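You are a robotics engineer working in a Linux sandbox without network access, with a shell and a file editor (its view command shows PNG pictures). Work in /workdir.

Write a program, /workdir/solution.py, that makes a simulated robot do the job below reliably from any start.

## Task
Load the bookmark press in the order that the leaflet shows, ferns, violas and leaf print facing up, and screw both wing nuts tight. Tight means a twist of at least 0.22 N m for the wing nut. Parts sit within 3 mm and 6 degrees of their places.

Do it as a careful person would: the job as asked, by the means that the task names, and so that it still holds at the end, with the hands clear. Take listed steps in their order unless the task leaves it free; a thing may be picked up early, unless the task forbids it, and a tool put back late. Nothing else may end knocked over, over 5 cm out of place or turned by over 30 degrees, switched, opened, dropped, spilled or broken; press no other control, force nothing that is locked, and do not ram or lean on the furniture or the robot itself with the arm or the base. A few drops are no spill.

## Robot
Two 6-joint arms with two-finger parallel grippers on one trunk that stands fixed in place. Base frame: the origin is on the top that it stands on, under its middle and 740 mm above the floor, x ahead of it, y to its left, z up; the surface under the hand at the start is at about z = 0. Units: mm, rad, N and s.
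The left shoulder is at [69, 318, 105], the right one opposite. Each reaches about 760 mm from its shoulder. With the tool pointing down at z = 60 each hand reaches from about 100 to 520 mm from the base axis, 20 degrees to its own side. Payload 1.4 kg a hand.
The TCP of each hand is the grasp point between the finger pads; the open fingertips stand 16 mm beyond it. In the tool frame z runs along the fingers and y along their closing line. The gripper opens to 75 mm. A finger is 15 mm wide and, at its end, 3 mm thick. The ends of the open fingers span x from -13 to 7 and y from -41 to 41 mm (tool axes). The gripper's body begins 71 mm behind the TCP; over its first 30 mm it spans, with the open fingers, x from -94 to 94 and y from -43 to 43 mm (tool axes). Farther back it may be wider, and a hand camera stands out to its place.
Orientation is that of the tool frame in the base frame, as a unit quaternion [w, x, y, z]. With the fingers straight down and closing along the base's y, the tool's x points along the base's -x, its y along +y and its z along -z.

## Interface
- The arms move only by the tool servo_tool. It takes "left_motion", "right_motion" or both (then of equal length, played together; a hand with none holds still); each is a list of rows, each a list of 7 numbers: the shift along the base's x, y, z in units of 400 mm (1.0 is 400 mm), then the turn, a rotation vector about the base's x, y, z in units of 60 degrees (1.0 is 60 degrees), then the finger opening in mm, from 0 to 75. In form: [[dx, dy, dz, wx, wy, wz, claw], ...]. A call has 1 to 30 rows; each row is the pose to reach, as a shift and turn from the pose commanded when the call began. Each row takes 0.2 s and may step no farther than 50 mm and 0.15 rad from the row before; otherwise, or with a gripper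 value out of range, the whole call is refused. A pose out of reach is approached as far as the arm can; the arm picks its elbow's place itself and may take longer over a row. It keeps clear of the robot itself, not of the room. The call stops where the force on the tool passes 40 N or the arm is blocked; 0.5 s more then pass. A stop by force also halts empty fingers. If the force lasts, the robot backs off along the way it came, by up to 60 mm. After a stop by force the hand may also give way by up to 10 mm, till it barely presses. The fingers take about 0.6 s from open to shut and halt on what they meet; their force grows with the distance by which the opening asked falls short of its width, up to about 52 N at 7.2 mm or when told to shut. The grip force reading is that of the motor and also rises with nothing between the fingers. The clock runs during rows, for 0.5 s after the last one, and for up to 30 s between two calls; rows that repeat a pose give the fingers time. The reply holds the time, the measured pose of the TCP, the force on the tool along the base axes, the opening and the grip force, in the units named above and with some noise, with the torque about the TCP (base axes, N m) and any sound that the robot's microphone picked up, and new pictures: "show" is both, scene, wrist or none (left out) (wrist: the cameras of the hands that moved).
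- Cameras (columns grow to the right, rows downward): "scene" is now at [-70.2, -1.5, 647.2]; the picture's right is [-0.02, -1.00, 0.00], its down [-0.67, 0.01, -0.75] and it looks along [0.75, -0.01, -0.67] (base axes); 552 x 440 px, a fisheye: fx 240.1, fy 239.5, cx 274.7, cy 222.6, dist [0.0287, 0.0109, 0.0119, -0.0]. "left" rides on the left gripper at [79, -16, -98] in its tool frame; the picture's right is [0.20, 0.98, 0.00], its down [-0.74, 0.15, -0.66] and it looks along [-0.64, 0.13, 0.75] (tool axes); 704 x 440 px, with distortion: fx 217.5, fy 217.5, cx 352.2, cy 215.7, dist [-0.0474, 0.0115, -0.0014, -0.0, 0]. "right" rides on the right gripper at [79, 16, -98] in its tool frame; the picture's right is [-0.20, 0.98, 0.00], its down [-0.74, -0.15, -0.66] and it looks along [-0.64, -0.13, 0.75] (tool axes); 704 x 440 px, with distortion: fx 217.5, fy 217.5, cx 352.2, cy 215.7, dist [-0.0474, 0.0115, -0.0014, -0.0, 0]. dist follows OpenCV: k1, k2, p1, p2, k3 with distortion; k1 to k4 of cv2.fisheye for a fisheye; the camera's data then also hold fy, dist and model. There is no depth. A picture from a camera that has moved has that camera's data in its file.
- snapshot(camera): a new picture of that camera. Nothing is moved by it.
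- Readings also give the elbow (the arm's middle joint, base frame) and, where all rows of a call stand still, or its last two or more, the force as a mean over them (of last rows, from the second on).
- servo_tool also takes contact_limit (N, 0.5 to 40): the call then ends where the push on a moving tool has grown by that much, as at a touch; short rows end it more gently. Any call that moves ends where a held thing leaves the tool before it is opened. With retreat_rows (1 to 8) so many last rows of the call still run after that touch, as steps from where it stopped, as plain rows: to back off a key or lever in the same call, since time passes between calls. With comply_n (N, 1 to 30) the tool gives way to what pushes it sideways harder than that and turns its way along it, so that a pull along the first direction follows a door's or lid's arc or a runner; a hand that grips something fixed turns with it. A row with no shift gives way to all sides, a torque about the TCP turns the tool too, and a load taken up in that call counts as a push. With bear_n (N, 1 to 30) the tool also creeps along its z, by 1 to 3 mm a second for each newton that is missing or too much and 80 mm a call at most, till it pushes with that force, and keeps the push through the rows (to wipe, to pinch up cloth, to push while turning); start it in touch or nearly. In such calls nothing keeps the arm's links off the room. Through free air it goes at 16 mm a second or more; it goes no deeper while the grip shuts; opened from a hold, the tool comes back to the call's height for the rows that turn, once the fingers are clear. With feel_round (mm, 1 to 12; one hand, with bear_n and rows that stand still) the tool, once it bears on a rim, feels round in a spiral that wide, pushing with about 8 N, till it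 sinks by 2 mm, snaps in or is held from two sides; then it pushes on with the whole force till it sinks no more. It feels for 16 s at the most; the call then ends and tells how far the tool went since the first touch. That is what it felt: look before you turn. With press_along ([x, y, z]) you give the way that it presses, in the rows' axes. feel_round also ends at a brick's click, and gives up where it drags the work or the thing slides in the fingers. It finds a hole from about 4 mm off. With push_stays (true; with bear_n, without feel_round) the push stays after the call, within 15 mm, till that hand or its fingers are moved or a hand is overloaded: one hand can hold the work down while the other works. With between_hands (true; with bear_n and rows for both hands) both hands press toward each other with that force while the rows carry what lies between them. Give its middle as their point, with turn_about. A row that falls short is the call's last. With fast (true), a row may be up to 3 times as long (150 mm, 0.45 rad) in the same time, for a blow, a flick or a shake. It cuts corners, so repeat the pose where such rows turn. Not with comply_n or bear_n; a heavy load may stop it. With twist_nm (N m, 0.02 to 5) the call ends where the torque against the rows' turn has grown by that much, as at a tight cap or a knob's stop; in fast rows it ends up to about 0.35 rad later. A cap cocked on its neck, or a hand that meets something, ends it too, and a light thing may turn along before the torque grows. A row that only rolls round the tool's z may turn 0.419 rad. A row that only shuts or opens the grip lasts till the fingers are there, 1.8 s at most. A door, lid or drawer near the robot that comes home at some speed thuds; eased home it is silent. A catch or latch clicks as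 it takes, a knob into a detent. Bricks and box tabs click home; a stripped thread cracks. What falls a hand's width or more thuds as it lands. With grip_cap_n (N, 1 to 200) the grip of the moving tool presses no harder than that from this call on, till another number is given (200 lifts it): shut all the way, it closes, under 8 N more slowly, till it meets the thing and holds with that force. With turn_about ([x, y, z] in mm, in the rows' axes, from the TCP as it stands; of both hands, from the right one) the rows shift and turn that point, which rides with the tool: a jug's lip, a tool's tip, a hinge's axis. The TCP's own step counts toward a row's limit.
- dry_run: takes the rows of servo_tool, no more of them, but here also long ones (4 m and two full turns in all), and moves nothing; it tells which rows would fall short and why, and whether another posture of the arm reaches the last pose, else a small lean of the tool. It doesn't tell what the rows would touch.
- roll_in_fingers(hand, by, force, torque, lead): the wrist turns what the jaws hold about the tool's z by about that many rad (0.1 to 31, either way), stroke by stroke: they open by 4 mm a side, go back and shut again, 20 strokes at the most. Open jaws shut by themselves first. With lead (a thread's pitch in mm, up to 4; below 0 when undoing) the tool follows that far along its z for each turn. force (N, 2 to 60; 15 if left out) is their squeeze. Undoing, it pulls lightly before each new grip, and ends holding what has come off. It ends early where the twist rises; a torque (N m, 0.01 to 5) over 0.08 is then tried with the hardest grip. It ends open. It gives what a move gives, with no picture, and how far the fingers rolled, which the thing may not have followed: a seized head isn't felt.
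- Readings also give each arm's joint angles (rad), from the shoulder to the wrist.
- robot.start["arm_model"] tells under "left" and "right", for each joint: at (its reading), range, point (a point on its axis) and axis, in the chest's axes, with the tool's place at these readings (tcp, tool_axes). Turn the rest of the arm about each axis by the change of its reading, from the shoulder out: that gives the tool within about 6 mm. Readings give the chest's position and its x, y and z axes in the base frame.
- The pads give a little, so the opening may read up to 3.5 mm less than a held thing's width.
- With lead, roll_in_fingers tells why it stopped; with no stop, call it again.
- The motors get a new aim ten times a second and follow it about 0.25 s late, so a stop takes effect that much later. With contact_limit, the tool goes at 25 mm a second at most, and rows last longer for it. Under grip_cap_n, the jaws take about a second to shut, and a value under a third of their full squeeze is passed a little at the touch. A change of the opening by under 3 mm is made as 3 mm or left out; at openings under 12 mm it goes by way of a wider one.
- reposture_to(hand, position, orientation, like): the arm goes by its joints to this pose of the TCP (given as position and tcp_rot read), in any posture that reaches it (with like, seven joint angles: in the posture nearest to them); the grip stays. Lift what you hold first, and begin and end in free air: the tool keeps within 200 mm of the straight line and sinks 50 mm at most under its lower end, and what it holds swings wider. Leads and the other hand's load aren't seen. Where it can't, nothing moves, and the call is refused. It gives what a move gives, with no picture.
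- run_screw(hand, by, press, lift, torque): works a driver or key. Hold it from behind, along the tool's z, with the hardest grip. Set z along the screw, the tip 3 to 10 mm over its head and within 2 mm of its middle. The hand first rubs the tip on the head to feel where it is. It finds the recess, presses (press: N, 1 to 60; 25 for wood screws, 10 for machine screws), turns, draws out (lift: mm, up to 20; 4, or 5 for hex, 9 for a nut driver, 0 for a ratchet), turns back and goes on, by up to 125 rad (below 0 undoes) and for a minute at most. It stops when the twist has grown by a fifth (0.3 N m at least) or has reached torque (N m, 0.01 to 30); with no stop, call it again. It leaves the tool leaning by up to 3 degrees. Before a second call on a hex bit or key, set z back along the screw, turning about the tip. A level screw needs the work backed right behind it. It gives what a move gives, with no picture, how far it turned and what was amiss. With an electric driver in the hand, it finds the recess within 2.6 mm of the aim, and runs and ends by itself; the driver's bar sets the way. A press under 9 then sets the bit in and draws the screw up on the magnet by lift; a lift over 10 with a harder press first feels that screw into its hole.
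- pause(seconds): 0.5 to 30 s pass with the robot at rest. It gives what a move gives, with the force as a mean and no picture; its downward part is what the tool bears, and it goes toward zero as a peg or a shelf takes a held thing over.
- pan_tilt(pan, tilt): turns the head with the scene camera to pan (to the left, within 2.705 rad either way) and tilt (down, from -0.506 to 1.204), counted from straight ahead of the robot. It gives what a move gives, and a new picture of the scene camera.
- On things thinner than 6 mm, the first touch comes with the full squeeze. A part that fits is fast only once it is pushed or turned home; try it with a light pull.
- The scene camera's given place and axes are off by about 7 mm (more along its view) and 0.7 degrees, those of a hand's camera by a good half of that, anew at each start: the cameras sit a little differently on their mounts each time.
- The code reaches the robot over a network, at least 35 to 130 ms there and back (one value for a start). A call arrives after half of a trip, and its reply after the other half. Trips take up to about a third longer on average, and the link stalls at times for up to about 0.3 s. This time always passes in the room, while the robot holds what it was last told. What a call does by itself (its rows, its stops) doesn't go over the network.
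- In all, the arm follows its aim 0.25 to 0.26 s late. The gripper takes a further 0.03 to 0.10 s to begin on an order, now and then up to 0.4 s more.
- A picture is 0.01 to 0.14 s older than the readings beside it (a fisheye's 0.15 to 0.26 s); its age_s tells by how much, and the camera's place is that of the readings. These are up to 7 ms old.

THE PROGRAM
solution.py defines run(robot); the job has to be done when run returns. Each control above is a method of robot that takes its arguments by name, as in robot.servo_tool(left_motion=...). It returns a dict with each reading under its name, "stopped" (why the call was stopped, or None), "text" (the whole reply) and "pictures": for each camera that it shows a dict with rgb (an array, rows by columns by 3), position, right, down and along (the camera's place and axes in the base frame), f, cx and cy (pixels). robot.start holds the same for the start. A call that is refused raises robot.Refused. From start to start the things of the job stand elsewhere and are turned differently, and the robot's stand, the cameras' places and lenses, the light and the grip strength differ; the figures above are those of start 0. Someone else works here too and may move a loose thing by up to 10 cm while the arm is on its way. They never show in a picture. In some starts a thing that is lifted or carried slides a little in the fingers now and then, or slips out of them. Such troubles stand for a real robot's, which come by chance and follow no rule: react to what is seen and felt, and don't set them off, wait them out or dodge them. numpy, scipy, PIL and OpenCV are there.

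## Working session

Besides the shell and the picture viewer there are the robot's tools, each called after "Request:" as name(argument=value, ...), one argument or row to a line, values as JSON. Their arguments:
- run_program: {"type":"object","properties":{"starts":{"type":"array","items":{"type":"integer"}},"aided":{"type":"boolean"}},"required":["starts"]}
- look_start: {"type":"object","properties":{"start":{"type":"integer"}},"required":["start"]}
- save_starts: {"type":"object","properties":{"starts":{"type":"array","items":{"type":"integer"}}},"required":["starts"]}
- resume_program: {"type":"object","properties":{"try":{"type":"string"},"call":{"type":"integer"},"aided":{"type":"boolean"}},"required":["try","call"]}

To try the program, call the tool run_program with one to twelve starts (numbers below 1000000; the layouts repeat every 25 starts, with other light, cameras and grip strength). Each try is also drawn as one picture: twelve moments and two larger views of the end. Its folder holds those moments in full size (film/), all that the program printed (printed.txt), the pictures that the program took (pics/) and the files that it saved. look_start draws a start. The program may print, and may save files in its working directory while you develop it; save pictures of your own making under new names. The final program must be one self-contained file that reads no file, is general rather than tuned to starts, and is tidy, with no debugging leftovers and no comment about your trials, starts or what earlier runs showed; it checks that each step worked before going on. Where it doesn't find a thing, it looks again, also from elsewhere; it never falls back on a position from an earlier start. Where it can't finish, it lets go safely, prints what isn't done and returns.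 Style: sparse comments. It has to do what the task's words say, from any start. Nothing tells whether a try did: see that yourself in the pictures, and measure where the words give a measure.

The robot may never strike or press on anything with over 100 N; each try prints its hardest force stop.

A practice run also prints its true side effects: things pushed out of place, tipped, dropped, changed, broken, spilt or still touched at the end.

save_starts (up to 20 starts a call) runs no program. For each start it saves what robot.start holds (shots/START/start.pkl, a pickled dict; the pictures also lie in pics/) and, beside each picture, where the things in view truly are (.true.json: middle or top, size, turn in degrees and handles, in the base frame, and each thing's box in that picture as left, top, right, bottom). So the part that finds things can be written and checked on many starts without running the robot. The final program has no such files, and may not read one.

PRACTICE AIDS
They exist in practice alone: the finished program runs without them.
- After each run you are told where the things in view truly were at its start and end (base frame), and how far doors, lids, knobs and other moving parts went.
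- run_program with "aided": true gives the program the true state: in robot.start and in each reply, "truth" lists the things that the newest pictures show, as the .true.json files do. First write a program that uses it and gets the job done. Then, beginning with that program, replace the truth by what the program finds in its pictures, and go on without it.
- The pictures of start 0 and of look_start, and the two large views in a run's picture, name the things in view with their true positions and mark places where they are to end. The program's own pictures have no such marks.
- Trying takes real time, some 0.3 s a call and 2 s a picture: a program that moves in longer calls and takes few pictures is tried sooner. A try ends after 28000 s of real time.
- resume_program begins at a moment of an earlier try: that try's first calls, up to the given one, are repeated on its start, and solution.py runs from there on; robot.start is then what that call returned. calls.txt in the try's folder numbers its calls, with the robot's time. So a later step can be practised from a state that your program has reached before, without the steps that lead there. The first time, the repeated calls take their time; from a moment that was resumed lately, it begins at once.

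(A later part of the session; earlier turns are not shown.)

```bash
cd /workdir && cat src/f_survey.py src/g_room.py src/h_watch.py src/i_plates.py
```

```text
# ---------------------------------------------------------------- the map and the arms' errors

VIEW_NOISE = np.diag(np.r_[[.35] * 3, [.1 * DEG] * 3] ** 2)
SHAPE_NOISE = np.diag(np.r_[.15, .15, .4, .5 * DEG, .15 * DEG, .08 * DEG] ** 2)


class Thing:
    def __init__(self, kind, T, spread):
        self.kind, self.pose = kind, T
        self.model, self.boxes = SHAPES[kind]
        self.prior, self.stiffness = T, np.linalg.inv(covariance(spread))
        self.present = True

    def corners(self):
        return np.vstack([box_corners(*box) for box in self.boxes])

    def balls(self):
        """Balls (x, y, z, radius) that cover the thing."""
        balls = []
        for low, high in np.array(self.boxes, float):
            radius = (high - low).min() / 2
            lines = [np.linspace(a + radius, b - radius, int(np.ceil((b - a - 2 * radius) / 24)) + 1)
                     for a, b in zip(low, high)]
            balls += [(*centre, radius) for centre in itertools.product(*lines)]
        return np.array(balls)


class Survey:
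    """Estimates the arms' errors and the things' poses together from all wrist pictures."""

    def __init__(self, hands):
        self.hands, self.things, self.views = hands, [], []
        self.solve()

    def columns(self, item):
        size = len(ERROR_SPREAD)
        if isinstance(item, Hand):
            return np.arange(size) + size * self.hands.index(item)
        return np.arange(6) + size * len(self.hands) + 6 * self.things.index(item)

    def add(self, thing):
        self.things.append(thing)
        self.covariance = block_diag(self.covariance, np.linalg.inv(thing.stiffness))
        return thing

    def doubt(self, view, thing):
        """Covariance of the thing's pose as it should appear in the view."""
        carry = adjoint(inv(thing.pose) @ view.camera)
        slope = np.c_[-carry @ view.hand.camera_slopes([view])[0], np.eye(6)]
        used = np.r_[self.columns(view.hand), self.columns(thing)]
        return slope @ self.covariance[np.ix_(used, used)] @ slope.T + carry @ VIEW_NOISE @ carry.T + SHAPE_NOISE

    def sight(self, view, thing, widen=2.):
        view.sightings.pop(thing, None)
        if view.outline(thing.model, thing.pose)[4] < .3 or norm(view.eye(thing.pose)) > 450:
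            return None
        fit = locate(view, thing.model, thing.pose, self.doubt(view, thing) * widen ** 2)
        if fit.score > .45 and fit.share > .3:
            sizes, ways = np.linalg.eigh(np.linalg.solve(np.eye(6) + fit.information @ SHAPE_NOISE, fit.information))
            view.sightings[thing] = (inv(view.camera) @ fit.pose, (ways * np.sqrt(abs(sizes))).T)
        return fit

    def take(self, view):
        view.sightings, view.things = {}, [thing for thing in self.things if thing.present and thing.model]
        self.views.append(view)
        view.fits = {thing: self.sight(view, thing) for thing in view.things}
        self.solve()
        return view

    def review(self, views):
        for view in views:
            view.fits = {thing: self.sight(view, thing) for thing in view.things}
        self.solve()

    def solve(self, scales=(30, 10, 4, 4)):
        for scale in scales:
            normal = block_diag(*[np.diag(ERROR_SPREAD ** -2.)] * len(self.hands), *[t.stiffness for t in self.things])
            pull = -normal @ np.concatenate([hand.errors for hand in self.hands]
                                            + [log6(inv(t.prior) @ t.pose) for t in self.things])
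            for hand in self.hands:
                views = [view for view in self.views if view.hand is hand and view.sightings]
                for view, slope in zip(views, hand.camera_slopes(views) if views else ()):
                    used = np.concatenate([self.columns(item) for item in (hand, *view.sightings)])
                    rows, misses, trust = self.equations(view, slope, scale)
                    normal[np.ix_(used, used)] += rows.T @ trust @ rows
                    pull[used] -= rows.T @ trust @ misses
            self.covariance = np.linalg.inv(normal)
            step = self.covariance @ pull
            for hand in self.hands:
                hand.errors = hand.errors + step[self.columns(hand)]
            for thing in self.things:
                thing.pose = thing.pose @ exp6(step[self.columns(thing)])
            for view in self.views:
                view.hand.place_view(view)

    @staticmethod
    def equations(view, slope, scale):
        roots, carries, misses, view.astray = [], [], [], {}
        for thing, (local, root) in view.sightings.items():
            carry, miss = root @ adjoint(inv(local)), root @ log6(inv(view.camera @ local) @ thing.pose)
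            view.astray[thing] = np.sqrt(miss @ np.linalg.solve(np.eye(6) + carry @ VIEW_NOISE @ carry.T, miss))
            weight = 1 / np.hypot(1, view.astray[thing] / scale)
            roots.append(weight * root), carries.append(weight * carry), misses.append(weight * miss)
        carries = np.vstack(carries)
        trust = np.linalg.inv(np.eye(len(carries)) + carries @ VIEW_NOISE @ carries.T)
        return np.c_[-carries @ slope, block_diag(*roots)], np.concatenate(misses), trust


# ---------------------------------------------------------------- keeping clear of things

LIMBS = 9


def box_distance(points, low, high):
    beyond = np.maximum(np.subtract(low, points), points - high)
    return norm(np.maximum(beyond, 0)) + np.minimum(beyond.max(-1), 0)


class Room(Survey):
    def __init__(self, hands):
        super().__init__(hands)
        self.random = np.random.default_rng(0)

    def all(self, *kinds):
        return [thing for thing in self.things if thing.present and (thing.kind in kinds or not kinds)]

    def other(self, hand):
        return self.hands[1 - self.hands.index(hand)]

    def work_area(self):
        """Half planes around the job's things and the arms' start; tall things may stand anywhere outside."""
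        angles = np.arange(24) * np.pi / 12
        ways = np.c_[np.cos(angles), np.sin(angles), 0 * angles]
        reach = [np.array([hand.foot + 60 * X, hand.home + 40 * X, hand.foot - 80 * X]) @ ways.T + 72
                 for hand in self.hands]
        reach += [apply(t.pose, t.corners()) @ ways.T + 140 for t in self.things if t.kind != 'leaflet']
        return ways, np.vstack(reach).max(0)

    def clearance(self, hand, q, gap, skip=(), loaded=False):
        """Least distance of arm, gripper and load from the table, the things on it and the robot's fixed parts."""
        centres, radii = hand.balls(np.reshape(q, (-1, 6)), gap, loaded)
        ways, reach = self.work_area()
        room = np.minimum(centres[..., 2], (reach - centres @ ways.T).min(-1) + 15)
        room = np.minimum(room, box_distance(centres, (-90, -35, 0), (35, 35, 800)))
        room = np.minimum(room, box_distance(centres, (-60, -60, 0), (60, 60, 60)))
        own = box_distance(centres - hand.foot, (-55, -55, -105), (55, 55, 60))
        own = np.minimum(own, norm(centres[:, :, None] - centres[:, None, -LIMBS:3 - LIMBS]).min(-1) - 40)
        room[:, :-LIMBS] = np.minimum(room, own)[:, :-LIMBS]
        room -= radii
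        for thing in self.all():
            if thing not in skip:
                near = centres[..., 2] - radii < apply(thing.pose, thing.corners())[:, 2].max() + 25
                local, sizes = apply(inv(thing.pose), centres[near]), np.broadcast_to(radii, near.shape)[near]
                room[near] = np.min([room[near]] + [box_distance(local, *box) - sizes for box in thing.boxes], 0)
        return room.min(1).reshape(np.shape(q)[:-1])

    def apart(self, hand, q, other_q):
        """Least distance between the two arms."""
        other = self.other(hand)
        centres, radii = hand.balls(np.reshape(q, (-1, 6)), 75, True)
        others, sizes = other.balls(other_q, 75, True)
        others, sizes = np.vstack([others, other.foot, other.foot * [1, 1, .3]]), np.r_[sizes, 65, 65]
        gaps = cdist(centres.reshape(-1, 3), others) - sizes
        return (gaps.min(1).reshape(centres.shape[:2]) - radii).min(1).reshape(np.shape(q)[:-1])

    def free(self, hand, q):
        gap = hand.gap if hand.held else max(hand.gap, hand.opening)
        return np.minimum(self.clearance(hand, q, gap, loaded=True), self.apart(hand, q, self.other(hand).q) - 15)

    def route(self, hand, goal, margin=16.):
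        """Joint-space stops of a short way to the goal that keeps clear of everything."""
        begin = hand.aim
        tight = np.minimum(self.free(hand, np.array([begin, goal])) - 2, margin)
        ends = forward(np.array([begin, goal]), hand.foot)[0]

        def lengths(nodes):
            points = apply(forward(nodes, hand.foot)[0], [(0, 0, 0), (100, 0, -100)])
            return cdist(*[points.reshape(len(nodes), -1)] * 2) + 60 * cdist(nodes, nodes) + 60

        def passable(a, b):
            path = np.linspace(a, b, int(lengths(np.array([a, b]))[0, 1] / 22) + 3)
            away = norm(forward(path, hand.foot)[0][:, None, :3, 3] - ends[:, :3, 3])
            return (self.free(hand, path) > np.minimum(margin, (tight + away / 4).min(1))).all()

        nodes, checked = np.array([begin, goal]), {}
        for spread in (0, 25, 50, 90):
            if spread:
                stops = self.waypoints(hand, begin, goal, spread)
                nodes = np.vstack([nodes, stops[self.free(hand, stops) > margin + 3][:30]])
            costs = lengths(nodes)
            for _ in range(150):
                for (i, j), good in checked.items():
                    costs[i, j] *= good
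                previous, stops = dijkstra(costs, indices=0, return_predecessors=True)[1], [1]
                while previous[stops[0]] >= 0:
                    stops.insert(0, previous[stops[0]])
                if stops[0]:
                    break
                for leg in zip(stops, stops[1:]):
                    if leg not in checked:
                        checked[leg] = passable(*nodes[list(leg)])
                    if not checked[leg]:
                        break
                else:
                    return nodes[stops[1:]]
        raise Trouble(f'the {hand.name} arm has no clear way')

    def waypoints(self, hand, begin, goal, spread, count=200):
        shares = self.random.uniform(-.25, 1.25, (count, 1)).clip(0, 1)
        q = begin + shares * (goal - begin)
        places = forward(q, hand.foot)[0][:, :3, 3] + self.random.normal(size=(count, 3)) * [spread, spread, 0]
        places[:, 2] += self.random.uniform(0, 60 + spread, count)
        q[:, 3] -= (q[:, 1:4].sum(1) - np.pi + .2) * self.random.random(count) ** 2
        q[:, 3:] += self.random.normal(size=(count, 3)) * [.002, .002, .005] * spread
        q = inverse(pose(places, forward(q, hand.foot)[0][:, :3, :3]), hand.foot)
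        return q[joint_room(q) > .03]

    def drive(self, hand, goal, margin=16.):
        for stop in self.route(hand, goal, margin):
            if not hand.run(hand.paced(np.linspace(hand.aim, stop, 30), 22 if hand.held else 32)):
                raise Trouble(f'the {hand.name} arm was stopped on its way')

    def make_way(self, hand, stops):
        """Parks the other arm clear of the hand's way through these joint-space stops."""
        other, stops = self.other(hand), [hand.aim, *stops]
        path = np.concatenate([np.linspace(a, b, 8) for a, b in zip(stops, stops[1:])])
        if self.apart(hand, path, other.q).min() > 50:
            return
        spots = np.array([other.joints(pose(other.foot * [1, 1, 0]) @ turn(Z, heading) @ shift(out, 0, up)
                                       @ downward(0, -tilt))
                          for heading in np.arange(-90, 91, 15) * DEG
                          for out, up, tilt in ((190, 150, 0), (240, 200, .35), (300, 140, .1))])
        spots = spots[(joint_room(spots) > .03) & (self.free(other, spots) > 14)]
        merits = [min(self.apart(hand, path, spot).min(), 110) - 15 * norm(spot - other.q) for spot in spots]
        if merits:
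            self.drive(other, spots[np.argmax(merits)])

    def travel(self, hand, target, then=()):
        stops = hand.joints(np.array([target, *then]))
        if joint_room(stops[0]) < 0:
            raise Trouble('a pose is out of reach')
        self.make_way(hand, stops)
        self.drive(hand, stops[0])


# ---------------------------------------------------------------- looking

FLAT = np.array([10, 10, .3, .2 * DEG, .2 * DEG, 3 * DEG])


class Watch(Room):
    def look(self, hand):
        view = hand.look()
        view.held = None
        if hand.held:
            view.held = locate(view, hand.held.model, view.tool @ hand.grasp, [3, 1.5, 2, 4 * DEG, 3 * DEG, 2 * DEG])
            if view.held.score > .45:
                hand.grasp = inv(view.tool) @ view.held.pose
            for box in hand.held.boxes:
                view.hide(view.tool @ hand.grasp, box_corners(*box))
        self.take(view)
        hand.last_view = view
        return view

    @staticmethod
    def in_sight(hand, tools, points, reach=330):
        """Which of the points the camera would see from each tool pose, with the fingers as in the last picture."""
        local = apply(inv(tools @ hand.mount), points)
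        shown = sample(hand.last_view.open, hand.last_view.pixels(local)) > .99
        return shown & (local[..., 2] > 40) & (norm(local) < reach)

    def vantages(self, hand, centre, count=400):
        """Random clear poses from which the camera looks at the centre."""
        yaw, pitch, lean, ahead, aside, height = self.random.uniform(
            (-np.pi, -.4, -.4, -50, -70, 80), (np.pi, .4, .4, 50, 70, 135), (count, 6)).T
        tools = (pose(centre * [1, 1, 0]) @ turn(Z, yaw) @ pose(np.c_[ahead, aside, height])
                 @ downward(0, pitch, lean))
        q = hand.joints(tools)
        tools, q = tools[joint_room(q) > .06][:80], q[joint_room(q) > .06][:80]
        clear = self.clearance(hand, q, 75) > 28
        return tools[clear], q[clear]

    def tour(self, hand, things, count):
        """Looks at the things from postures as different as can be, to learn the arm's errors."""
        hand.last_view = hand.look()
        views, marks = [], np.concatenate([apply(t.pose, [(x, 0, 0) for x in (-90, 0, 90)]) for t in things])
        tools, q = map(np.concatenate, zip(*[self.vantages(hand, t.pose[:3, 3]) for t in things]))
        shown, worth = self.in_sight(hand, tools, marks), np.ones(len(marks))
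        novelty = np.full(len(q), 1.2)
        for _ in range(min(count, len(q))):
            k = np.argmax((shown @ worth) ** .5 * novelty - .1 * norm(q - hand.aim))
            novelty = np.minimum(novelty, norm((downward_angles(q) - downward_angles(q[k])) * [1.5, 2, 2, .6]))
            try:
                self.travel(hand, tools[k])
            except Trouble:
                continue
            worth[shown[k]] *= .6
            views.append(hand.look())
        hand.find_fingers(views)
        for view in views:
            self.take(view)
        self.review(views)
        self.review(views)


def downward_angles(q):
    return np.stack([q[..., 0], q[..., 1:4].sum(-1), q[..., 4], q[..., 5]], -1)


# ---------------------------------------------------------------- the plates

APPROACH = (7, 5.3, 3.8, 2.7, 2, 1.6, 1.3, 1, .8, .6)


def grid(*values):
    return np.array(list(itertools.product(*values)), float).T


def along_x(values):
    return pose(np.multiply.outer(values, X))


def along_z(values):
    return pose(np.multiply.outer(values, Z))


class Plates(Watch):
    height = BASE_TOP

    @property
    def base(self):
        return self.all('base')[0]

    def on_press(self, grasp, flip, top):
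        """The tool pose that holds a plate over the studs with its top at this height."""
        return self.base.pose @ turn(Z, flip) @ shift(z=top) @ inv(grasp)

    def plate_plans(self, plate):
        """Ways to take the plate that also put it on the press, the best first."""
        thick = THICKNESS[plate.kind]
        end, offset, pitch, lean, flip = grid((0, np.pi), (0, 14, 28, 72), np.arange(-24, 25, 6) * DEG,
                                              np.arange(-12, 13, 3) * DEG, (0, np.pi))
        depth = np.where(lean, 5.3, min(thick + 2.5, 8)) + 25 * abs(np.sin(lean))
        tools = (turn(Z, end) @ pose(np.c_[-offset, 0 * offset, -depth]) @ downward(0, pitch, lean) @ shift(z=-TIP))
        plans = []
        for hand in self.hands:
            stops = np.array([plate.pose @ tools, shift(z=14) @ plate.pose @ tools,
                              self.on_press(inv(tools), flip, STUD_TOP + thick + 14),
                              self.on_press(inv(tools), flip, self.height + thick)])
            q = hand.joints(stops)
            room = joint_room(q).min(0)
            cost = (abs(pitch) / (12 * DEG) + abs(lean) / (3 * DEG) + abs(offset - 20) / (30 if thick < 5 else 15)
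                    + 12 * np.maximum(.2 - room, 0) + norm(stops[2, :, :2, 3] - hand.foot[:2]) / 200)
            plans += [(cost[k], hand, tools[k], flip[k], q[:, k]) for k in np.flatnonzero(room > .03)]
        for cost, hand, tool, flip, q in sorted(plans, key=lambda plan: plan[0])[:500]:
            if (self.clearance(hand, q[0], 62, [plate]) > 2.5
                    and self.clearance(hand, q[1:], 62, [plate, self.base]).min() > 4):
                yield cost, hand, tool, flip

    def take_plate(self, plate):
        cost, hand, tool, flip = next(self.plate_plans(plate))
        hand.opening = 66.
        self.travel(hand, hand.raised(plate.pose @ tool, 45), [plate.pose @ tool])
        view = self.look(hand)
        say('hover', plate.kind, hand.name, view.fits[plate] and view.fits[plate].score, view.astray.get(plate))
        target = plate.pose @ tool
        hand.opening = 63.
        a = hand.creep(target, (14, 9, 5, 2, 0))
        b = (hand.tool() - target)[2, 3]
        hand.grip(0, grip_cap_n=25 if plate.kind == 'top' else 10)
        say('grip', a, b, hand.gap, hand.reply[hand.name + '_grasp_force'])
        hand.held, hand.grasp, plate.present = plate, inv(hand.tool()) @ plate.pose, False
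        hand.glide(shift(z=14) @ target, hand.raised(target, 45), step=12.)
        before = hand.grasp
        view = self.look(hand)
        say('held', view.held.score, log6(inv(before) @ hand.grasp) * D6, hand.gap)
        return hand, flip

    def view_press(self, hand, over):
        """Looks at the studs past the held thing, from close to where it is to go."""
        moves = pose(np.c_[tuple(grid((-30, 0, 30), (-70, -50, -35, 35, 50, 70), (12, 25)))])
        tools = self.base.pose @ moves @ inv(self.base.pose) @ over
        q = hand.joints(tools)
        marks = apply(self.base.pose, [(x, 0, z) for x in (-STUD_X, STUD_X) for z in (self.height + 3, STUD_TOP)]
                      + [(x, y, self.height) for x in (-100, -40, 40, 100) for y in (-25, 25)])
        merit = self.in_sight(hand, tools, marks) @ np.r_[[2] * 4, [1] * 8] - norm(moves[:, :3, 3]) / 30
        merit -= 99 * ((joint_room(q) < .02) | (self.clearance(hand, q, hand.gap, loaded=True) < 8))
        self.travel(hand, tools[np.argmax(merit)], [over])
        return self.look(hand)

    def put_plate(self, hand, flip):
        plate, thick = hand.held, THICKNESS[hand.held.kind]
        before, was = hand.grasp, self.base.pose
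        view = self.view_press(hand, self.on_press(hand.grasp, flip, STUD_TOP + thick + 3))
        say('press', view.fits[self.base].score, view.fits[self.base].share, view.astray.get(self.base), log6(inv(before) @ hand.grasp) * D6, log6(inv(was) @ self.base.pose) * D6)
        holes = apply(hand.grasp, [(-STUD_X, 0, -thick), (STUD_X, 0, -thick)])
        over = self.on_press(hand.grasp, flip, STUD_TOP + thick)
        a = hand.creep(over, APPROACH, holes, early=3)
        b = (hand.tool() - over)[2, 3]
        hand.nudge(-(b + 6) * Z, 2.)
        before = hand.grasp
        view = self.look(hand)
        at = apply(inv(self.base.pose) @ hand.tool() @ hand.grasp, [(-STUD_X, 0, -thick), (STUD_X, 0, -thick)])
        say('insert', a, b, at.ravel(), view.held.score, log6(inv(before) @ hand.grasp) * D6, hand.force)
        if at[:, 2].max() > STUD_TOP - 3:
            raise Trouble('not on the studs')
        low = apply(inv(self.base.pose) @ hand.tool(), [(x, y, TIP) for x in (-6, 6) for y in (-25, 25)])[:, 2].min()
        hand.nudge((self.height + 2.5 - min(low, at[:, 2].min())) * Z, 6.)
        hand.grip(64)
        hand.held = None
        self.height += thick
        hand.glide(shift(z=20) @ hand.aimed(), hand.raised(hand.aimed(), 45))
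        base = self.base
        base.present = False
        new = self.add(Thing('base', base.pose, [2, 2, .3, .2 * DEG, .2 * DEG, DEG]))
        new.model, new.boxes = press_edges(self.height), press_boxes(self.height)
        view = self.look(hand)
        say('after', view.fits[new].score, log6(inv(base.pose) @ new.pose) * D6)
```

```bash
cd /workdir; for f in x_truth x_say x_exp e4 e6 e7 tail_log build replay lib t13 mont; do echo "#### $f"; cat dev/$f.py; done; ls runs
```

```text
#### x_truth


def from_truth(job, truth, noise=1., seed=0):
    rng = np.random.default_rng(seed); rests = [t for t in truth if 'rest' in t['name']]
    for t in truth:
        n = t['name']; c = np.array(t['centre'], float); yaw = t['yaw'] * DEG; sp = FLAT; T = level(c[0], c[1], 0, yaw)
        if 'base' in n: k = 'base'
        elif 'rest' in n: k = 'wide_rest' if 'blotter' in n else 'rest'; T = T @ turn(Z, np.pi / 2)
        elif 'blotter' in n or 'spacer' in n: k = n.split()[0].replace('corrugated', 'spacer'); T = T @ shift(z=20)
        elif n == 'wing nut board': k = 'board'
        elif n == 'wide washer': k = 'washer'; T = T @ shift(z=20); sp = np.array([10, 10, .3, .5 * DEG, .5 * DEG, .1 * DEG])
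        elif n == 'leaflet': k = 'leaflet'; T = T @ shift(y=-96) @ LEAFLET_LEAN; sp = np.array([10, 5, 8, .7 * DEG, 2 * DEG, DEG])
        elif n == 'press top board':
            k = 'top'; T = level(*c, yaw); sp = np.array([10, 10, 4, 6 * DEG, 3 * DEG, 3 * DEG])
            if t['tilt']:
                h = t['foot_top_z'][1] - t['foot_top_z'][0]; a = t['tilt'] * DEG
                r = min(rests, key=lambda r: norm(np.array(r['centre']) - c))['centre'] if rests else c + 1; l = apply(inv(T), r)
                ph = min(np.linspace(0, np.pi / 2, 30), key=lambda p: abs(np.sin(a) * (200 * np.cos(p) + 50 * np.sin(p)) + 12 * np.cos(a) - h))
                up = np.array([np.sign(l[0]) * np.cos(ph), np.sign(l[1]) * np.sin(ph), 0]); T = T @ pose(axes=rot(np.cross(up, Z) * a))
            T = T @ shift(z=6)
        elif n == 'wing nut' and t['tilt'] < 20: k = 'nut'; T = T @ shift(z=t['foot_top_z'][0]); sp = FLAT
        elif n == 'wing nut': k = 'nut'; T = level(c[0], c[1], 8.4, yaw) @ turn(X, np.pi / 2) @ shift(z=-10.5); sp = np.array([10, .5, 10, 3 * DEG, 6 * DEG, 10 * DEG])
        else: continue
        d = level(*(rng.normal(size=2) * 3 * noise), 0, 0)
        th = job.add(Thing(k, d @ T if k not in ('rest', 'wide_rest') else T, sp)); th.true = T
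def all_truth(n):
    import json
    out = {}
    for c in ('scene', 'left', 'right'):
        for t in json.load(open(f'/workdir/shots/{n}/pics/000_{c}.true.json'))['things']: out[(t['name'], tuple(t['centre']))] = t
    return list(out.values())
#### x_say


D6 = np.array([1, 1, 1, 57.3, 57.3, 57.3]); NOTES = dict(moves=[])
def say(*a):
    f = lambda x: f'{x:.2f}' if isinstance(x, (float, np.floating)) else '[' + ' '.join(f'{v:.1f}' for v in x.ravel()) + ']' if isinstance(x, np.ndarray) else str(x)
    print(f'#{len(REC.log) - 1}', *map(f, a))
_hand_run = Hand.run
def _logged_run(s, path, *a, **k):
    q0, a0 = s.q.copy(), s.aim.copy(); r = _hand_run(s, path, *a, **k); NOTES['moves'].append((s.name, q0, a0, np.array(path), s.q.copy(), r, bool(s.held))); return r
Hand.run = _logged_run
#### x_exp
class Exp(Plates):
    def on_stud(self, grasp, side, yaw, z):
        return self.base.pose @ shift(side * STUD_X, 0, z) @ turn(Z, yaw) @ inv(grasp)

    def stud_yaw(self, hand, grasp, side, z):
        yaws = np.arange(36) * 10 * DEG; tools = self.on_stud(grasp, side, yaws, z); q = hand.joints(tools)
        merit = np.minimum(joint_room(q), .25) - .05 * abs(q[:, 5]) - 9 * (self.clearance(hand, q, 50, [self.base]) < 8)
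        return yaws[np.argmax(merit)]

    def pick(self, hand, thing, tool, opening, force):
        hand.opening = opening + 10
        self.travel(hand, hand.raised(thing.pose @ tool, 40), [thing.pose @ tool])
        was = thing.pose; view = self.look(hand)
        say('hover', thing.kind, view.fits[thing] and view.fits[thing].score, view.astray.get(thing), log6(inv(was) @ thing.pose) * D6)
        target = thing.pose @ tool; hand.opening = opening
        a = hand.creep(target, (16, 10, 5, 2, 0), [(0, 0, TIP)]); b = (hand.tool() - target)[2, 3]
        hand.grip(0, grip_cap_n=force)
        say('grip', a, b, hand.gap, hand.reply[hand.name + '_grasp_force'])
        hand.held, hand.grasp, thing.present = thing, inv(hand.tool()) @ thing.pose, False
        hand.glide(shift(z=14) @ target, hand.raised(target, 35), step=12.)
        before = hand.grasp; view = self.look(hand)
        say('held', view.held.score, log6(inv(before) @ hand.grasp) * D6, hand.gap)

    def washer(self, hand, side):
        w = self.all('washer')[0]
        yaw, pitch = grid(np.arange(24) * 15 * DEG, np.arange(-24, 25, 8) * DEG)
        tools = turn(Z, yaw) @ shift(z=-5) @ downward(0, pitch) @ shift(z=-TIP); q = hand.joints(w.pose @ tools)
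        merit = np.minimum(joint_room(q), .2) - .2 * abs(pitch) - .02 * abs(q[:, 5]) - 9 * (self.clearance(hand, q, 36, [w]) < 3)
        self.pick(hand, w, tools[np.argmax(merit)], 36, 12)
        yaw = self.stud_yaw(hand, hand.grasp, side, STUD_TOP + 10)
        view = self.view_press(hand, self.on_stud(hand.grasp, side, yaw, STUD_TOP + 5))
        over = self.on_stud(hand.grasp, side, yaw, STUD_TOP + 2)
        a = hand.creep(over, APPROACH, apply(hand.grasp, [(0, 0, -2)]), early=3); b = (hand.tool() - over)[2, 3]
        hand.nudge(-(b + 6.5) * Z, 2.); before = hand.grasp; view = self.look(hand)
        say('insert', a, b, apply(inv(self.base.pose) @ hand.tool() @ hand.grasp, [0, 0, -2]), view.held.score, log6(inv(before) @ hand.grasp) * D6, hand.force)
        hand.grip(38); hand.held = None
        hand.glide(shift(z=20) @ hand.aimed(), hand.raised(hand.aimed(), 40)); self.look(hand)

    def upright(self, hand):
        n = self.all('nut')[0]
        if n.pose[2, 1] < 0: n.pose = n.prior = n.pose @ turn(Z, np.pi)
        end, tilt = grid((0, np.pi), np.arange(0, 41, 5) * DEG)
        tools = shift(z=WING_WIDEST) @ turn(X, tilt - np.pi / 2) @ turn(Z, end + np.pi / 2) @ DOWN @ shift(z=4.5 - TIP)
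        q = hand.joints(n.pose @ tools); c = self.clearance(hand, q, 54, [n])
        merit = np.minimum(joint_room(q), .1) * 5 + tilt - 9 * (c < .3) - 9 * (joint_room(q) < .03); k = np.argmax(merit); say('tilt', tilt[k] / DEG, end[k], c[k], merit[k])
        self.pick(hand, n, tools[k], 54, 15)
        x, y, yaw, short = self.random.uniform((150, -400, -np.pi, 0), (450, 0, np.pi, 25 * DEG), (1500, 4)).T
        lean = np.sign((inv(hand.grasp))[1, 2]) * -1
        places = pose(np.c_[x, y, HUB_RADIUS * np.sin(short) + .3]) @ turn(Z, yaw) @ turn(X, short * lean)
        tools = places @ inv(hand.grasp); q = hand.joints(tools); ok = np.flatnonzero(joint_room(q) > .1)[:400]
        around = np.min([box_distance(apply(inv(t.pose), places[ok, :3, 3]), *b) for t in self.all() for b in t.boxes], 0)
        merit = -short[ok] - 9 * (self.clearance(hand, q[ok], 54) < 3) + np.minimum(around, 50) / 30; k = ok[np.argmax(merit)]
        say('spot', places[k, :3, 3], short[k] / DEG, merit.max(), np.arccos(-tools[k, 2, 2]) / DEG)
        self.travel(hand, hand.raised(tools[k], 30)); self.look(hand); tool = places[k] @ inv(hand.grasp)
        hand.creep(tool, (10, 5, 2, 0), [(0, 0, TIP)]); hand.grip(56); hand.held = None
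        hand.glide(shift(z=30) @ tool @ shift(z=-10))
        n = self.add(Thing('nut', level(x[k], y[k], 0, yaw[k]), [4, 4, .3, .5 * DEG, .5 * DEG, 8 * DEG])); view = self.look(hand)
        say('stood', view.fits[n].score, log6(inv(n.prior) @ n.pose) * D6)
        return n

    def take_nut(self, hand, n):
        tools = turn(Z, np.array([-1, 1]) * np.pi / 2) @ shift(z=7) @ DOWN @ shift(z=-TIP)
        self.pick(hand, n, tools[np.argmin(abs(hand.joints(n.pose @ tools)[:, 5]))], 54, 20)

    def nut_on(self, hand, side):
        yaws = np.arange(72) * 5 * DEG; q = hand.joints(self.on_stud(hand.grasp, side, yaws, STUD_TOP)); yaw = yaws[np.argmin(abs(q[:, 5] + 1.57))]
        view = self.view_press(hand, self.on_stud(hand.grasp, side, yaw, STUD_TOP + 5))
        over = self.on_stud(hand.grasp, side, yaw, STUD_TOP)
        a = hand.creep(over, APPROACH, apply(hand.grasp, [(0, 0, 0)]), early=3); b = (hand.tool() - over)[2, 3]
        hand.nudge(-(b + 5) * Z, 2.); before = hand.grasp; view = self.look(hand)
        say('insert', a, b, log6(inv(self.base.pose) @ hand.tool() @ hand.grasp) * D6, view.held.score, log6(inv(before) @ hand.grasp) * D6, hand.force)

    def twist(self, hand, side, angle, sink, **k):
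        c = self.base.pose @ shift(side * STUD_X); t = np.linspace(0, 1, 30)
        return hand.run(hand.paced(hand.joints(c @ along_z(-sink * t) @ turn(Z, -angle * t) @ inv(c) @ hand.aimed()), 20), **k)

def setup(robot, height):
    global J
    robot.start['pictures'] = {n: robot.snapshot(camera=n)['pictures'][n] for n in ('left', 'right')} if 'left' not in robot.start['pictures'] or 'right' not in robot.start['pictures'] else robot.start['pictures']
    J = Exp([Hand(robot, n) for n in ('left', 'right')]); seen = {}
    def gather():
        for t in REC.truth or []:
            if t['size'][0] in (200, 24) and t['foot_top_z'][0] > 17: continue
            if not any(k[0] == t['name'] and norm(np.subtract(k[1], t['centre'])) < 15 for k in seen): seen[(t['name'], tuple(t['centre']))] = t
    gather(); robot.pan_tilt(pan=-.3, tilt=1.2); gather(); from_truth(J, list(seen.values()), .3)
    J.height = height; J.base.model, J.base.boxes = press_edges(height), press_boxes(height)
    return J

#### e4
def run(robot):
    J = Plates([Hand(robot, n) for n in ('left', 'right')]); seen = {}
    def gather():
        for t in REC.truth:
            if not any(k[0] == t['name'] and norm(np.subtract(k[1], t['centre'])) < 15 for k in seen): seen[(t['name'], tuple(t['centre']))] = t
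    gather(); robot.pan_tilt(pan=0., tilt=1.2); gather(); from_truth(J, list(seen.values()))
    used = {next(J.plate_plans(p))[1] for p in J.all('fern', 'viola', 'top', 'spacer')}
    for h in J.hands:
        if h in used: J.tour(h, [t for t in J.all('base', 'fern', 'viola', 'spacer', 'top', 'board') if norm(t.pose[:2, 3] - h.foot[:2]) < 520], 7)
    for kind in ('fern', 'spacer', 'viola', 'spacer', 'top'):
        J.put_plate(*J.take_plate(J.all(kind)[0]))
#### e6
class Exp(Plates):
    def on_stud(self, grasp, side, yaw, z):
        return self.base.pose @ shift(side * STUD_X, 0, z) @ turn(Z, yaw) @ inv(grasp)

    def stud_yaw(self, hand, grasp, side, z):
        yaws = np.arange(36) * 10 * DEG; tools = self.on_stud(grasp, side, yaws, z); q = hand.joints(tools)
        merit = np.minimum(joint_room(q), .25) - .05 * abs(q[:, 5]) - 9 * (self.clearance(hand, q, 50, [self.base]) < 8)
        return yaws[np.argmax(merit)]

    def pick(self, hand, thing, tool, opening, force):
        hand.opening = opening + 10
        self.travel(hand, hand.raised(thing.pose @ tool, 40), [thing.pose @ tool])
        was = thing.pose; view = self.look(hand)
        say('hover', thing.kind, view.fits[thing] and view.fits[thing].score, view.astray.get(thing), log6(inv(was) @ thing.pose) * D6)
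        target = thing.pose @ tool; hand.opening = opening
        a = hand.creep(target, (16, 10, 5, 2, 0), [(0, 0, TIP)]); b = (hand.tool() - target)[2, 3]
        hand.grip(0, grip_cap_n=force)
        say('grip', a, b, hand.gap, hand.reply[hand.name + '_grasp_force'])
        hand.held, hand.grasp, thing.present = thing, inv(hand.tool()) @ thing.pose, False
        hand.glide(shift(z=14) @ target, hand.raised(target, 35), step=12.)
        before = hand.grasp; view = self.look(hand)
        say('held', view.held.score, log6(inv(before) @ hand.grasp) * D6, hand.gap)

    def washer(self, hand, side):
        w = self.all('washer')[0]
        yaw, pitch = grid(np.arange(24) * 15 * DEG, np.arange(-24, 25, 8) * DEG)
        tools = turn(Z, yaw) @ shift(z=-5) @ downward(0, pitch) @ shift(z=-TIP); q = hand.joints(w.pose @ tools)
        merit = np.minimum(joint_room(q), .2) - .2 * abs(pitch) - .02 * abs(q[:, 5]) - 9 * (self.clearance(hand, q, 36, [w]) < 3)
        self.pick(hand, w, tools[np.argmax(merit)], 36, 12)
        yaw = self.stud_yaw(hand, hand.grasp, side, STUD_TOP + 10)
        view = self.view_press(hand, self.on_stud(hand.grasp, side, yaw, STUD_TOP + 5))
        over = self.on_stud(hand.grasp, side, yaw, STUD_TOP + 2)
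        a = hand.creep(over, APPROACH, apply(hand.grasp, [(0, 0, -2)]), early=3); b = (hand.tool() - over)[2, 3]
        hand.nudge(-(b + 6.5) * Z, 2.); before = hand.grasp; view = self.look(hand)
        say('insert', a, b, apply(inv(self.base.pose) @ hand.tool() @ hand.grasp, [0, 0, -2]), view.held.score, log6(inv(before) @ hand.grasp) * D6, hand.force)
        hand.grip(38); hand.held = None
        hand.glide(shift(z=20) @ hand.aimed(), hand.raised(hand.aimed(), 40)); self.look(hand)

    def upright(self, hand):
        n = self.all('nut')[0]
        if n.pose[2, 1] < 0: n.pose = n.prior = n.pose @ turn(Z, np.pi)
        end, tilt = grid((0, np.pi), np.arange(0, 41, 5) * DEG)
        tools = shift(z=WING_WIDEST) @ turn(X, tilt - np.pi / 2) @ turn(Z, end + np.pi / 2) @ DOWN @ shift(z=4.5 - TIP)
        q = hand.joints(n.pose @ tools); c = self.clearance(hand, q, 54, [n])
        merit = np.minimum(joint_room(q), .1) * 5 + tilt - 9 * (c < .3) - 9 * (joint_room(q) < .03); k = np.argmax(merit); say('tilt', tilt[k] / DEG, end[k], c[k], merit[k])
        self.pick(hand, n, tools[k], 54, 15)
        x, y, yaw, short = self.random.uniform((150, -400, -np.pi, 0), (450, 0, np.pi, 25 * DEG), (1500, 4)).T
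        lean = np.sign((inv(hand.grasp))[1, 2]) * -1
        places = pose(np.c_[x, y, HUB_RADIUS * np.sin(short) + .3]) @ turn(Z, yaw) @ turn(X, short * lean)
        tools = places @ inv(hand.grasp); q = hand.joints(tools); ok = np.flatnonzero(joint_room(q) > .1)[:400]
        around = np.min([box_distance(apply(inv(t.pose), places[ok, :3, 3]), *b) for t in self.all() for b in t.boxes], 0)
        merit = -short[ok] - 9 * (self.clearance(hand, q[ok], 54) < 3) + np.minimum(around, 50) / 30; k = ok[np.argmax(merit)]
        say('spot', places[k, :3, 3], short[k] / DEG, merit.max(), np.arccos(-tools[k, 2, 2]) / DEG)
        self.travel(hand, hand.raised(tools[k], 30)); self.look(hand); tool = places[k] @ inv(hand.grasp)
        hand.creep(tool, (10, 5, 2, 0), [(0, 0, TIP)]); hand.grip(56); hand.held = None
        hand.glide(shift(z=30) @ tool @ shift(z=-10))
        n = self.add(Thing('nut', level(x[k], y[k], 0, yaw[k]), [4, 4, .3, .5 * DEG, .5 * DEG, 8 * DEG])); view = self.look(hand)
        say('stood', view.fits[n].score, log6(inv(n.prior) @ n.pose) * D6)
        return n

    def take_nut(self, hand, n):
        tools = turn(Z, np.array([-1, 1]) * np.pi / 2) @ shift(z=7) @ DOWN @ shift(z=-TIP)
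        self.pick(hand, n, tools[np.argmin(abs(hand.joints(n.pose @ tools)[:, 5]))], 54, 20)

    def nut_on(self, hand, side):
        yaws = np.arange(72) * 5 * DEG; q = hand.joints(self.on_stud(hand.grasp, side, yaws, STUD_TOP)); yaw = yaws[np.argmin(abs(q[:, 5] + 1.57))]
        view = self.view_press(hand, self.on_stud(hand.grasp, side, yaw, STUD_TOP + 5))
        over = self.on_stud(hand.grasp, side, yaw, STUD_TOP)
        a = hand.creep(over, APPROACH, apply(hand.grasp, [(0, 0, 0)]), early=3); b = (hand.tool() - over)[2, 3]
        hand.nudge(-(b + 5) * Z, 2.); before = hand.grasp; view = self.look(hand)
        say('insert', a, b, log6(inv(self.base.pose) @ hand.tool() @ hand.grasp) * D6, view.held.score, log6(inv(before) @ hand.grasp) * D6, hand.force)

    def twist(self, hand, side, angle, sink, **k):
        c = self.base.pose @ shift(side * STUD_X); t = np.linspace(0, 1, 30)
        return hand.run(hand.paced(hand.joints(c @ along_z(-sink * t) @ turn(Z, -angle * t) @ inv(c) @ hand.aimed()), 20), **k)

def setup(robot, height):
    global J
    robot.start['pictures'] = {n: robot.snapshot(camera=n)['pictures'][n] for n in ('left', 'right')} if 'left' not in robot.start['pictures'] or 'right' not in robot.start['pictures'] else robot.start['pictures']
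    J = Exp([Hand(robot, n) for n in ('left', 'right')]); seen = {}
    def gather():
        for t in REC.truth or []:
            if t['size'][0] in (200, 24) and t['foot_top_z'][0] > 17: continue
            if not any(k[0] == t['name'] and norm(np.subtract(k[1], t['centre'])) < 15 for k in seen): seen[(t['name'], tuple(t['centre']))] = t
    gather(); robot.pan_tilt(pan=-.3, tilt=1.2); gather(); from_truth(J, list(seen.values()), .3)
    J.height = height; J.base.model, J.base.boxes = press_edges(height), press_boxes(height)
    return J

def run(robot):
    robot.start.update(robot.pause(seconds=.5) | dict(pictures={}))
    J = setup(robot, 46.); h = J.hands[1]; h.glide(shift(30, 0, 50) @ h.aimed(), opening=75)
    J.tour(h, J.all('base', 'board'), 6)
    n = [n for n in J.all('nut') if n.pose[0, 3] < 300][0]; J.take_nut(h, n); J.nut_on(h, 1)
    for k in range(4):
        ok = J.twist(h, 1, np.pi / 4, .16); say('twist', ok, (inv(J.base.pose) @ h.tool() @ h.grasp)[:3, 3], h.force, h.torque * 10, h.reply['text'][-200:] if not ok else '')
    J.look(h); h.grip(58); h.held = None; J.look(h)
#### e7
def run(robot):
    robot.start.update(robot.pause(seconds=.5) | dict(pictures={}))
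    J = setup(robot, 46.); h = J.hands[1]; h.glide(shift(0, 0, 40) @ h.aimed(), opening=75)
    n = [n for n in J.all('nut') if n.pose[0, 3] < 300][0]; n.present = False
    J.tour(h, J.all('base', 'board'), 6); side = 1
    z, yaw = 54.5, yaw_of(inv(J.base.pose) @ n.pose)
    def tool(z, yaw): return J.base.pose @ shift(side * STUD_X) @ along_z(z + 7.) @ turn(Z, yaw + np.pi / 2) @ DOWN @ shift(z=-TIP)
    yaw += np.pi * np.argmin([abs(h.joints(tool(z, yaw + k * np.pi))[5] + 1.57) for k in (0, 1)])
    h.opening = 60; J.travel(h, tool(z + 30, yaw)); t = np.linspace(0, 1, 30); h.glide(tool(z, yaw), step=10)
    for k in range(14):
        old = J.base; old.present = False; new = J.add(Thing('base', old.pose, [2, 2, .3, .2 * DEG, .2 * DEG, DEG])); new.model, new.boxes = old.model, old.boxes
        v = J.look(h); c = J.base.pose @ shift(side * STUD_X)
        f = locate(v, nut_edges, c @ level(0, 0, z, yaw), [1, 1, 1.5, DEG, DEG, 15 * DEG]); l = inv(c) @ f.pose
        say('nut', f.score, l[:3, 3], wrap(yaw_of(l) - yaw) / DEG, 'base', v.fits[new].score, log6(inv(old.pose) @ new.pose) * D6, 'q6', h.q[5])
        z = l[2, 3]; d = wrap(yaw_of(l) - yaw); yaw += d
        h.run([h.joints(tool(z, yaw))]); h.grip(0, grip_cap_n=30)
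        ok = h.run(h.paced(h.joints(tool(z - 1 - t * 1.6, yaw - np.pi * t)), 20), twist_nm=.3)
        say('   turn', ok, h.gap, (inv(c) @ h.tool())[:3, 3], h.force, h.torque * 10, h.reply['stopped'] or '')
        if not ok: print(h.reply['text']); break
        h.grip(60); z -= .62
        h.run(h.paced(h.joints(tool(z + 0 * t, yaw - np.pi * t[::-1])), 20))
#### tail_log


# ---- dev only
import pickle, time, traceback
np.set_printoptions(precision=2, suppress=True, linewidth=170)
class Recorder:
    def __init__(s, robot):
        s._r = robot; s.start = robot.start; s.Refused = robot.Refused; s.log = []; s.n = 0; s.truth = robot.start.get('truth'); s.keep('start', {}, robot.start)
    def keep(s, name, args, r):
        if r.get('truth'): s.truth = r['truth']
        r = dict(r); r['pictures'] = {c: dict(p, rgb=cv2.imencode('.png', p['rgb'])[1]) for c, p in r.get('pictures', {}).items()}
        s.log.append((name, args, r))
    def __getattr__(s, name):
        def call(**args):
            r = getattr(s._r, name)(**args); s.keep(name, args, r); return r
        return call
_run = run
def run(robot):
    global REC
    rec = REC = Recorder(robot); t = time.process_time()
    try: _run(rec)
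    finally:
        NOTES['source'] = open('solution.py').read(); pickle.dump((rec.log, NOTES), open('log.pkl', 'wb')); print('cpu', round(time.process_time() - t))
#### build
import sys,glob
parts=sorted(glob.glob('/workdir/src/*.py'))+sys.argv[1:]
if len(sys.argv)>1: parts.append('/workdir/dev/tail_log.py')
open('/workdir/solution.py','w').write(''.join(open(f).read() for f in parts).rstrip()+'\n')
#### replay
"""replay(run, source): runs the program offline on the logged replies; returns its globals and the frames of the traceback"""
import pickle,cv2,sys,os,traceback,numpy as np,io,contextlib
class End(BaseException): pass
class Replay:
    class Refused(Exception): pass
    def __init__(s,log,until): s.log=log;s.i=0;s.start=log[0][2];s.until=until
    def __getattr__(s,name):
        def call(**a):
            s.i+=1
            if s.i>=min(len(s.log),s.until) or s.log[s.i][0]!=name: raise End(f'{s.i} {name}')
            if name=='servo_tool':
                k=[k for k in a if 'motion' in k][0];b=s.log[s.i][1].get(k)
                if b is None or abs(np.array(a[k][-1])-b[-1])[:6].max()>s.tol: raise End(f'{s.i} differs')
            return s.log[s.i][2]
        return call
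    tol=.01
def replay(run,source=None,until=10**9,quiet=True):
    log,notes=pickle.load(open(f'/workdir/runs/{run}/log.pkl','rb'))
    for n,a,r in log:
        for p in r['pictures'].values(): p['rgb']=cv2.imdecode(p['rgb'],1)
    src=open(source).read() if source else notes['source'];G={'__name__':'sol'};open('/workdir/dev/_sol.py','w').write(src);exec(compile(src,'/workdir/dev/_sol.py','exec'),G)
    rec=G['REC']=G['Recorder'](Replay(log,until));rec.keep=lambda n,a,r:(setattr(rec,'truth',r.get('truth') or rec.truth),rec.log.append((n,a,r)));F={}
    try:
        with contextlib.redirect_stdout(io.StringIO() if quiet else sys.stdout): G['_run'](rec)
    except BaseException as e:
        print('ended:',repr(e));tb=e.__traceback__
        while tb: F[tb.tb_frame.f_code.co_name]=dict(tb.tb_frame.f_locals);tb=tb.tb_next
    G['log']=log
    return G,F
#### lib
import glob,pickle,sys,time,json
exec(compile(''.join(open(f).read() for f in sorted(glob.glob('/workdir/src/*.py'))),'/workdir/dev/all.py','exec'))
open('/workdir/dev/all.py','w').write(''.join(open(f).read() for f in sorted(glob.glob('/workdir/src/*.py'))))
np.set_printoptions(precision=2,suppress=True,linewidth=170)
D6=np.array([1,1,1,57.3,57.3,57.3])
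def load(run):
    log,notes=pickle.load(open(f'/workdir/runs/{run}/log.pkl','rb'))
    for n,a,r in log:
        for p in r['pictures'].values(): p['rgb']=cv2.imdecode(p['rgb'],1)
    return log,notes
class Fake:
    def __init__(s,log): s.start=log[0][2]
def cal(n):
    d=pickle.load(open(f'/workdir/dev/cal{n}.pkl','rb'));vs=[]
    for x in d['views']:
        v=View(x['lens'],x['camera']);v.tool=x['tool'];v.open=x['open'].astype(np.float32);vs.append(v)
    return d['truth'],d['things'],vs
def zoom(v,T,size,px=300,lines=(),gain=None):
    "virtual pinhole camera aimed at T's origin, covering size mm"
    c=v.camera[:3,3];z=unit(T[:3,3]-c);d=norm(T[:3,3]-c);x=unit(np.cross(z,Z)) if abs(z[2])<.99 else X;y=np.cross(z,x)
    g=(np.arange(px)-px/2+.5)*size/px;P=T[:3,3]+g[None,:,None]*x+g[:,None,None]*y
    w=v.project(np.eye(4),P.reshape(-1,3)).reshape(px,px,2).astype(np.float32)
    im=cv2.remap(v.raw,w,None,cv2.INTER_CUBIC);im=(im*(gain or 235/np.percentile(im,99.5))).clip(0,255).astype(np.uint8)[...,::-1].copy()
    for L in lines:
        p=apply(T,L)-c;uv=np.c_[p@x,p@y]/(p@z)[:,None]*d*px/size+px/2-.5
        if len(L)>30:
            for q in uv: cv2.circle(im,tuple(q.round().astype(int)),1,(0,255,0),-1)
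        else: cv2.polylines(im,[(uv*16).astype(np.int32)],False,(0,255,0),1,cv2.LINE_AA,4)
    return im
def sheet(ims,cols,out='/workdir/a.png'):
    ims=list(ims)
    while len(ims)%cols: ims.append(ims[0]*0)
    cv2.imwrite(out,np.vstack([np.hstack(ims[i:i+cols]) for i in range(0,len(ims),cols)]))
def seen(v,T): return sample(v.open,v.project(T,np.zeros((1,3))))[0]>.99 and (inv(v.camera)@T)[2,3]>20
def wire(lo,hi):
    c=box_corners(lo,hi);return [c[[0,1,3,2,0,4,5,7,6,4]],c[[1,5]],c[[3,7]],c[[2,6]]]
def rectify(v,T,half,px,gain=None):
    g=(np.arange(px)-px/2+.5)*2*half/px;P=np.stack([*np.meshgrid(g,-g),np.zeros((px,px))],-1)
    im=cv2.remap(v.raw,v.project(T,P.reshape(-1,3)).reshape(px,px,2).astype(np.float32),None,cv2.INTER_CUBIC)
    return (im*(gain or 235/np.percentile(im,99.5))).clip(0,255).astype(np.uint8)[...,::-1].copy()
#### t13
from lib import *
exec(open('x_truth.py').read())
class R: pass
for n in range(25):
    r=R();r.start=pickle.load(open(f'../shots/{n}/start.pkl','rb'));J=Plates([Hand(r,k) for k in('left','right')]);from_truth(J,all_truth(n),0);t0=time.time();s=''
    for p in J.all('fern','viola','spacer','top'):
        pl=next(J.plate_plans(p),None)
        s+=f' {p.kind[:3]}:'+(f'{pl[1].name[0]} {pl[0]:.1f} o{abs(pl[2][0,3]):.0f} p{np.degrees(abs(pl[2][0,2])):.0f} l{np.degrees(abs(pl[2][1,2])):.0f}' if pl else 'NONE')+' |'
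    print(n,s,round(time.time()-t0,1))
#### mont
import sys,cv2,numpy as np,glob
# mont.py out cols scale files...  (file may end in :x0,y0,x1,y1)
out,cols,sc=sys.argv[1],int(sys.argv[2]),float(sys.argv[3]);ims=[]
for f in sys.argv[4:]:
    crop=None
    if ':' in f: f,c=f.split(':');crop=list(map(int,c.split(',')))
    im=cv2.imread(f)
    if crop: im=im[crop[1]:crop[3],crop[0]:crop[2]]
    im=cv2.resize(im,None,fx=sc,fy=sc,interpolation=cv2.INTER_CUBIC if sc>1 else cv2.INTER_AREA)
    cv2.putText(im,f.split('/')[-1][:-4],(3,14),0,.45,(0,255,255),1);ims.append(im)
H=max(i.shape[0] for i in ims);W=max(i.shape[1] for i in ims)
ims=[np.pad(i,((0,H-i.shape[0]),(0,W-i.shape[1]),(0,0))) for i in ims]
while len(ims)%cols: ims.append(ims[0]*0)
cv2.imwrite(out,np.vstack([np.hstack(ims[i:i+cols]) for i in range(0,len(ims),cols)]))
002_start1
004_start1
005_start26
006_start26
006_start51
006_start76
007_start0
007_start2
007_start4
007_start5
007_start8
007_start9
008_start2
009_start2
010_start2
010_start3
011_start2
012_start2
013_start2
```

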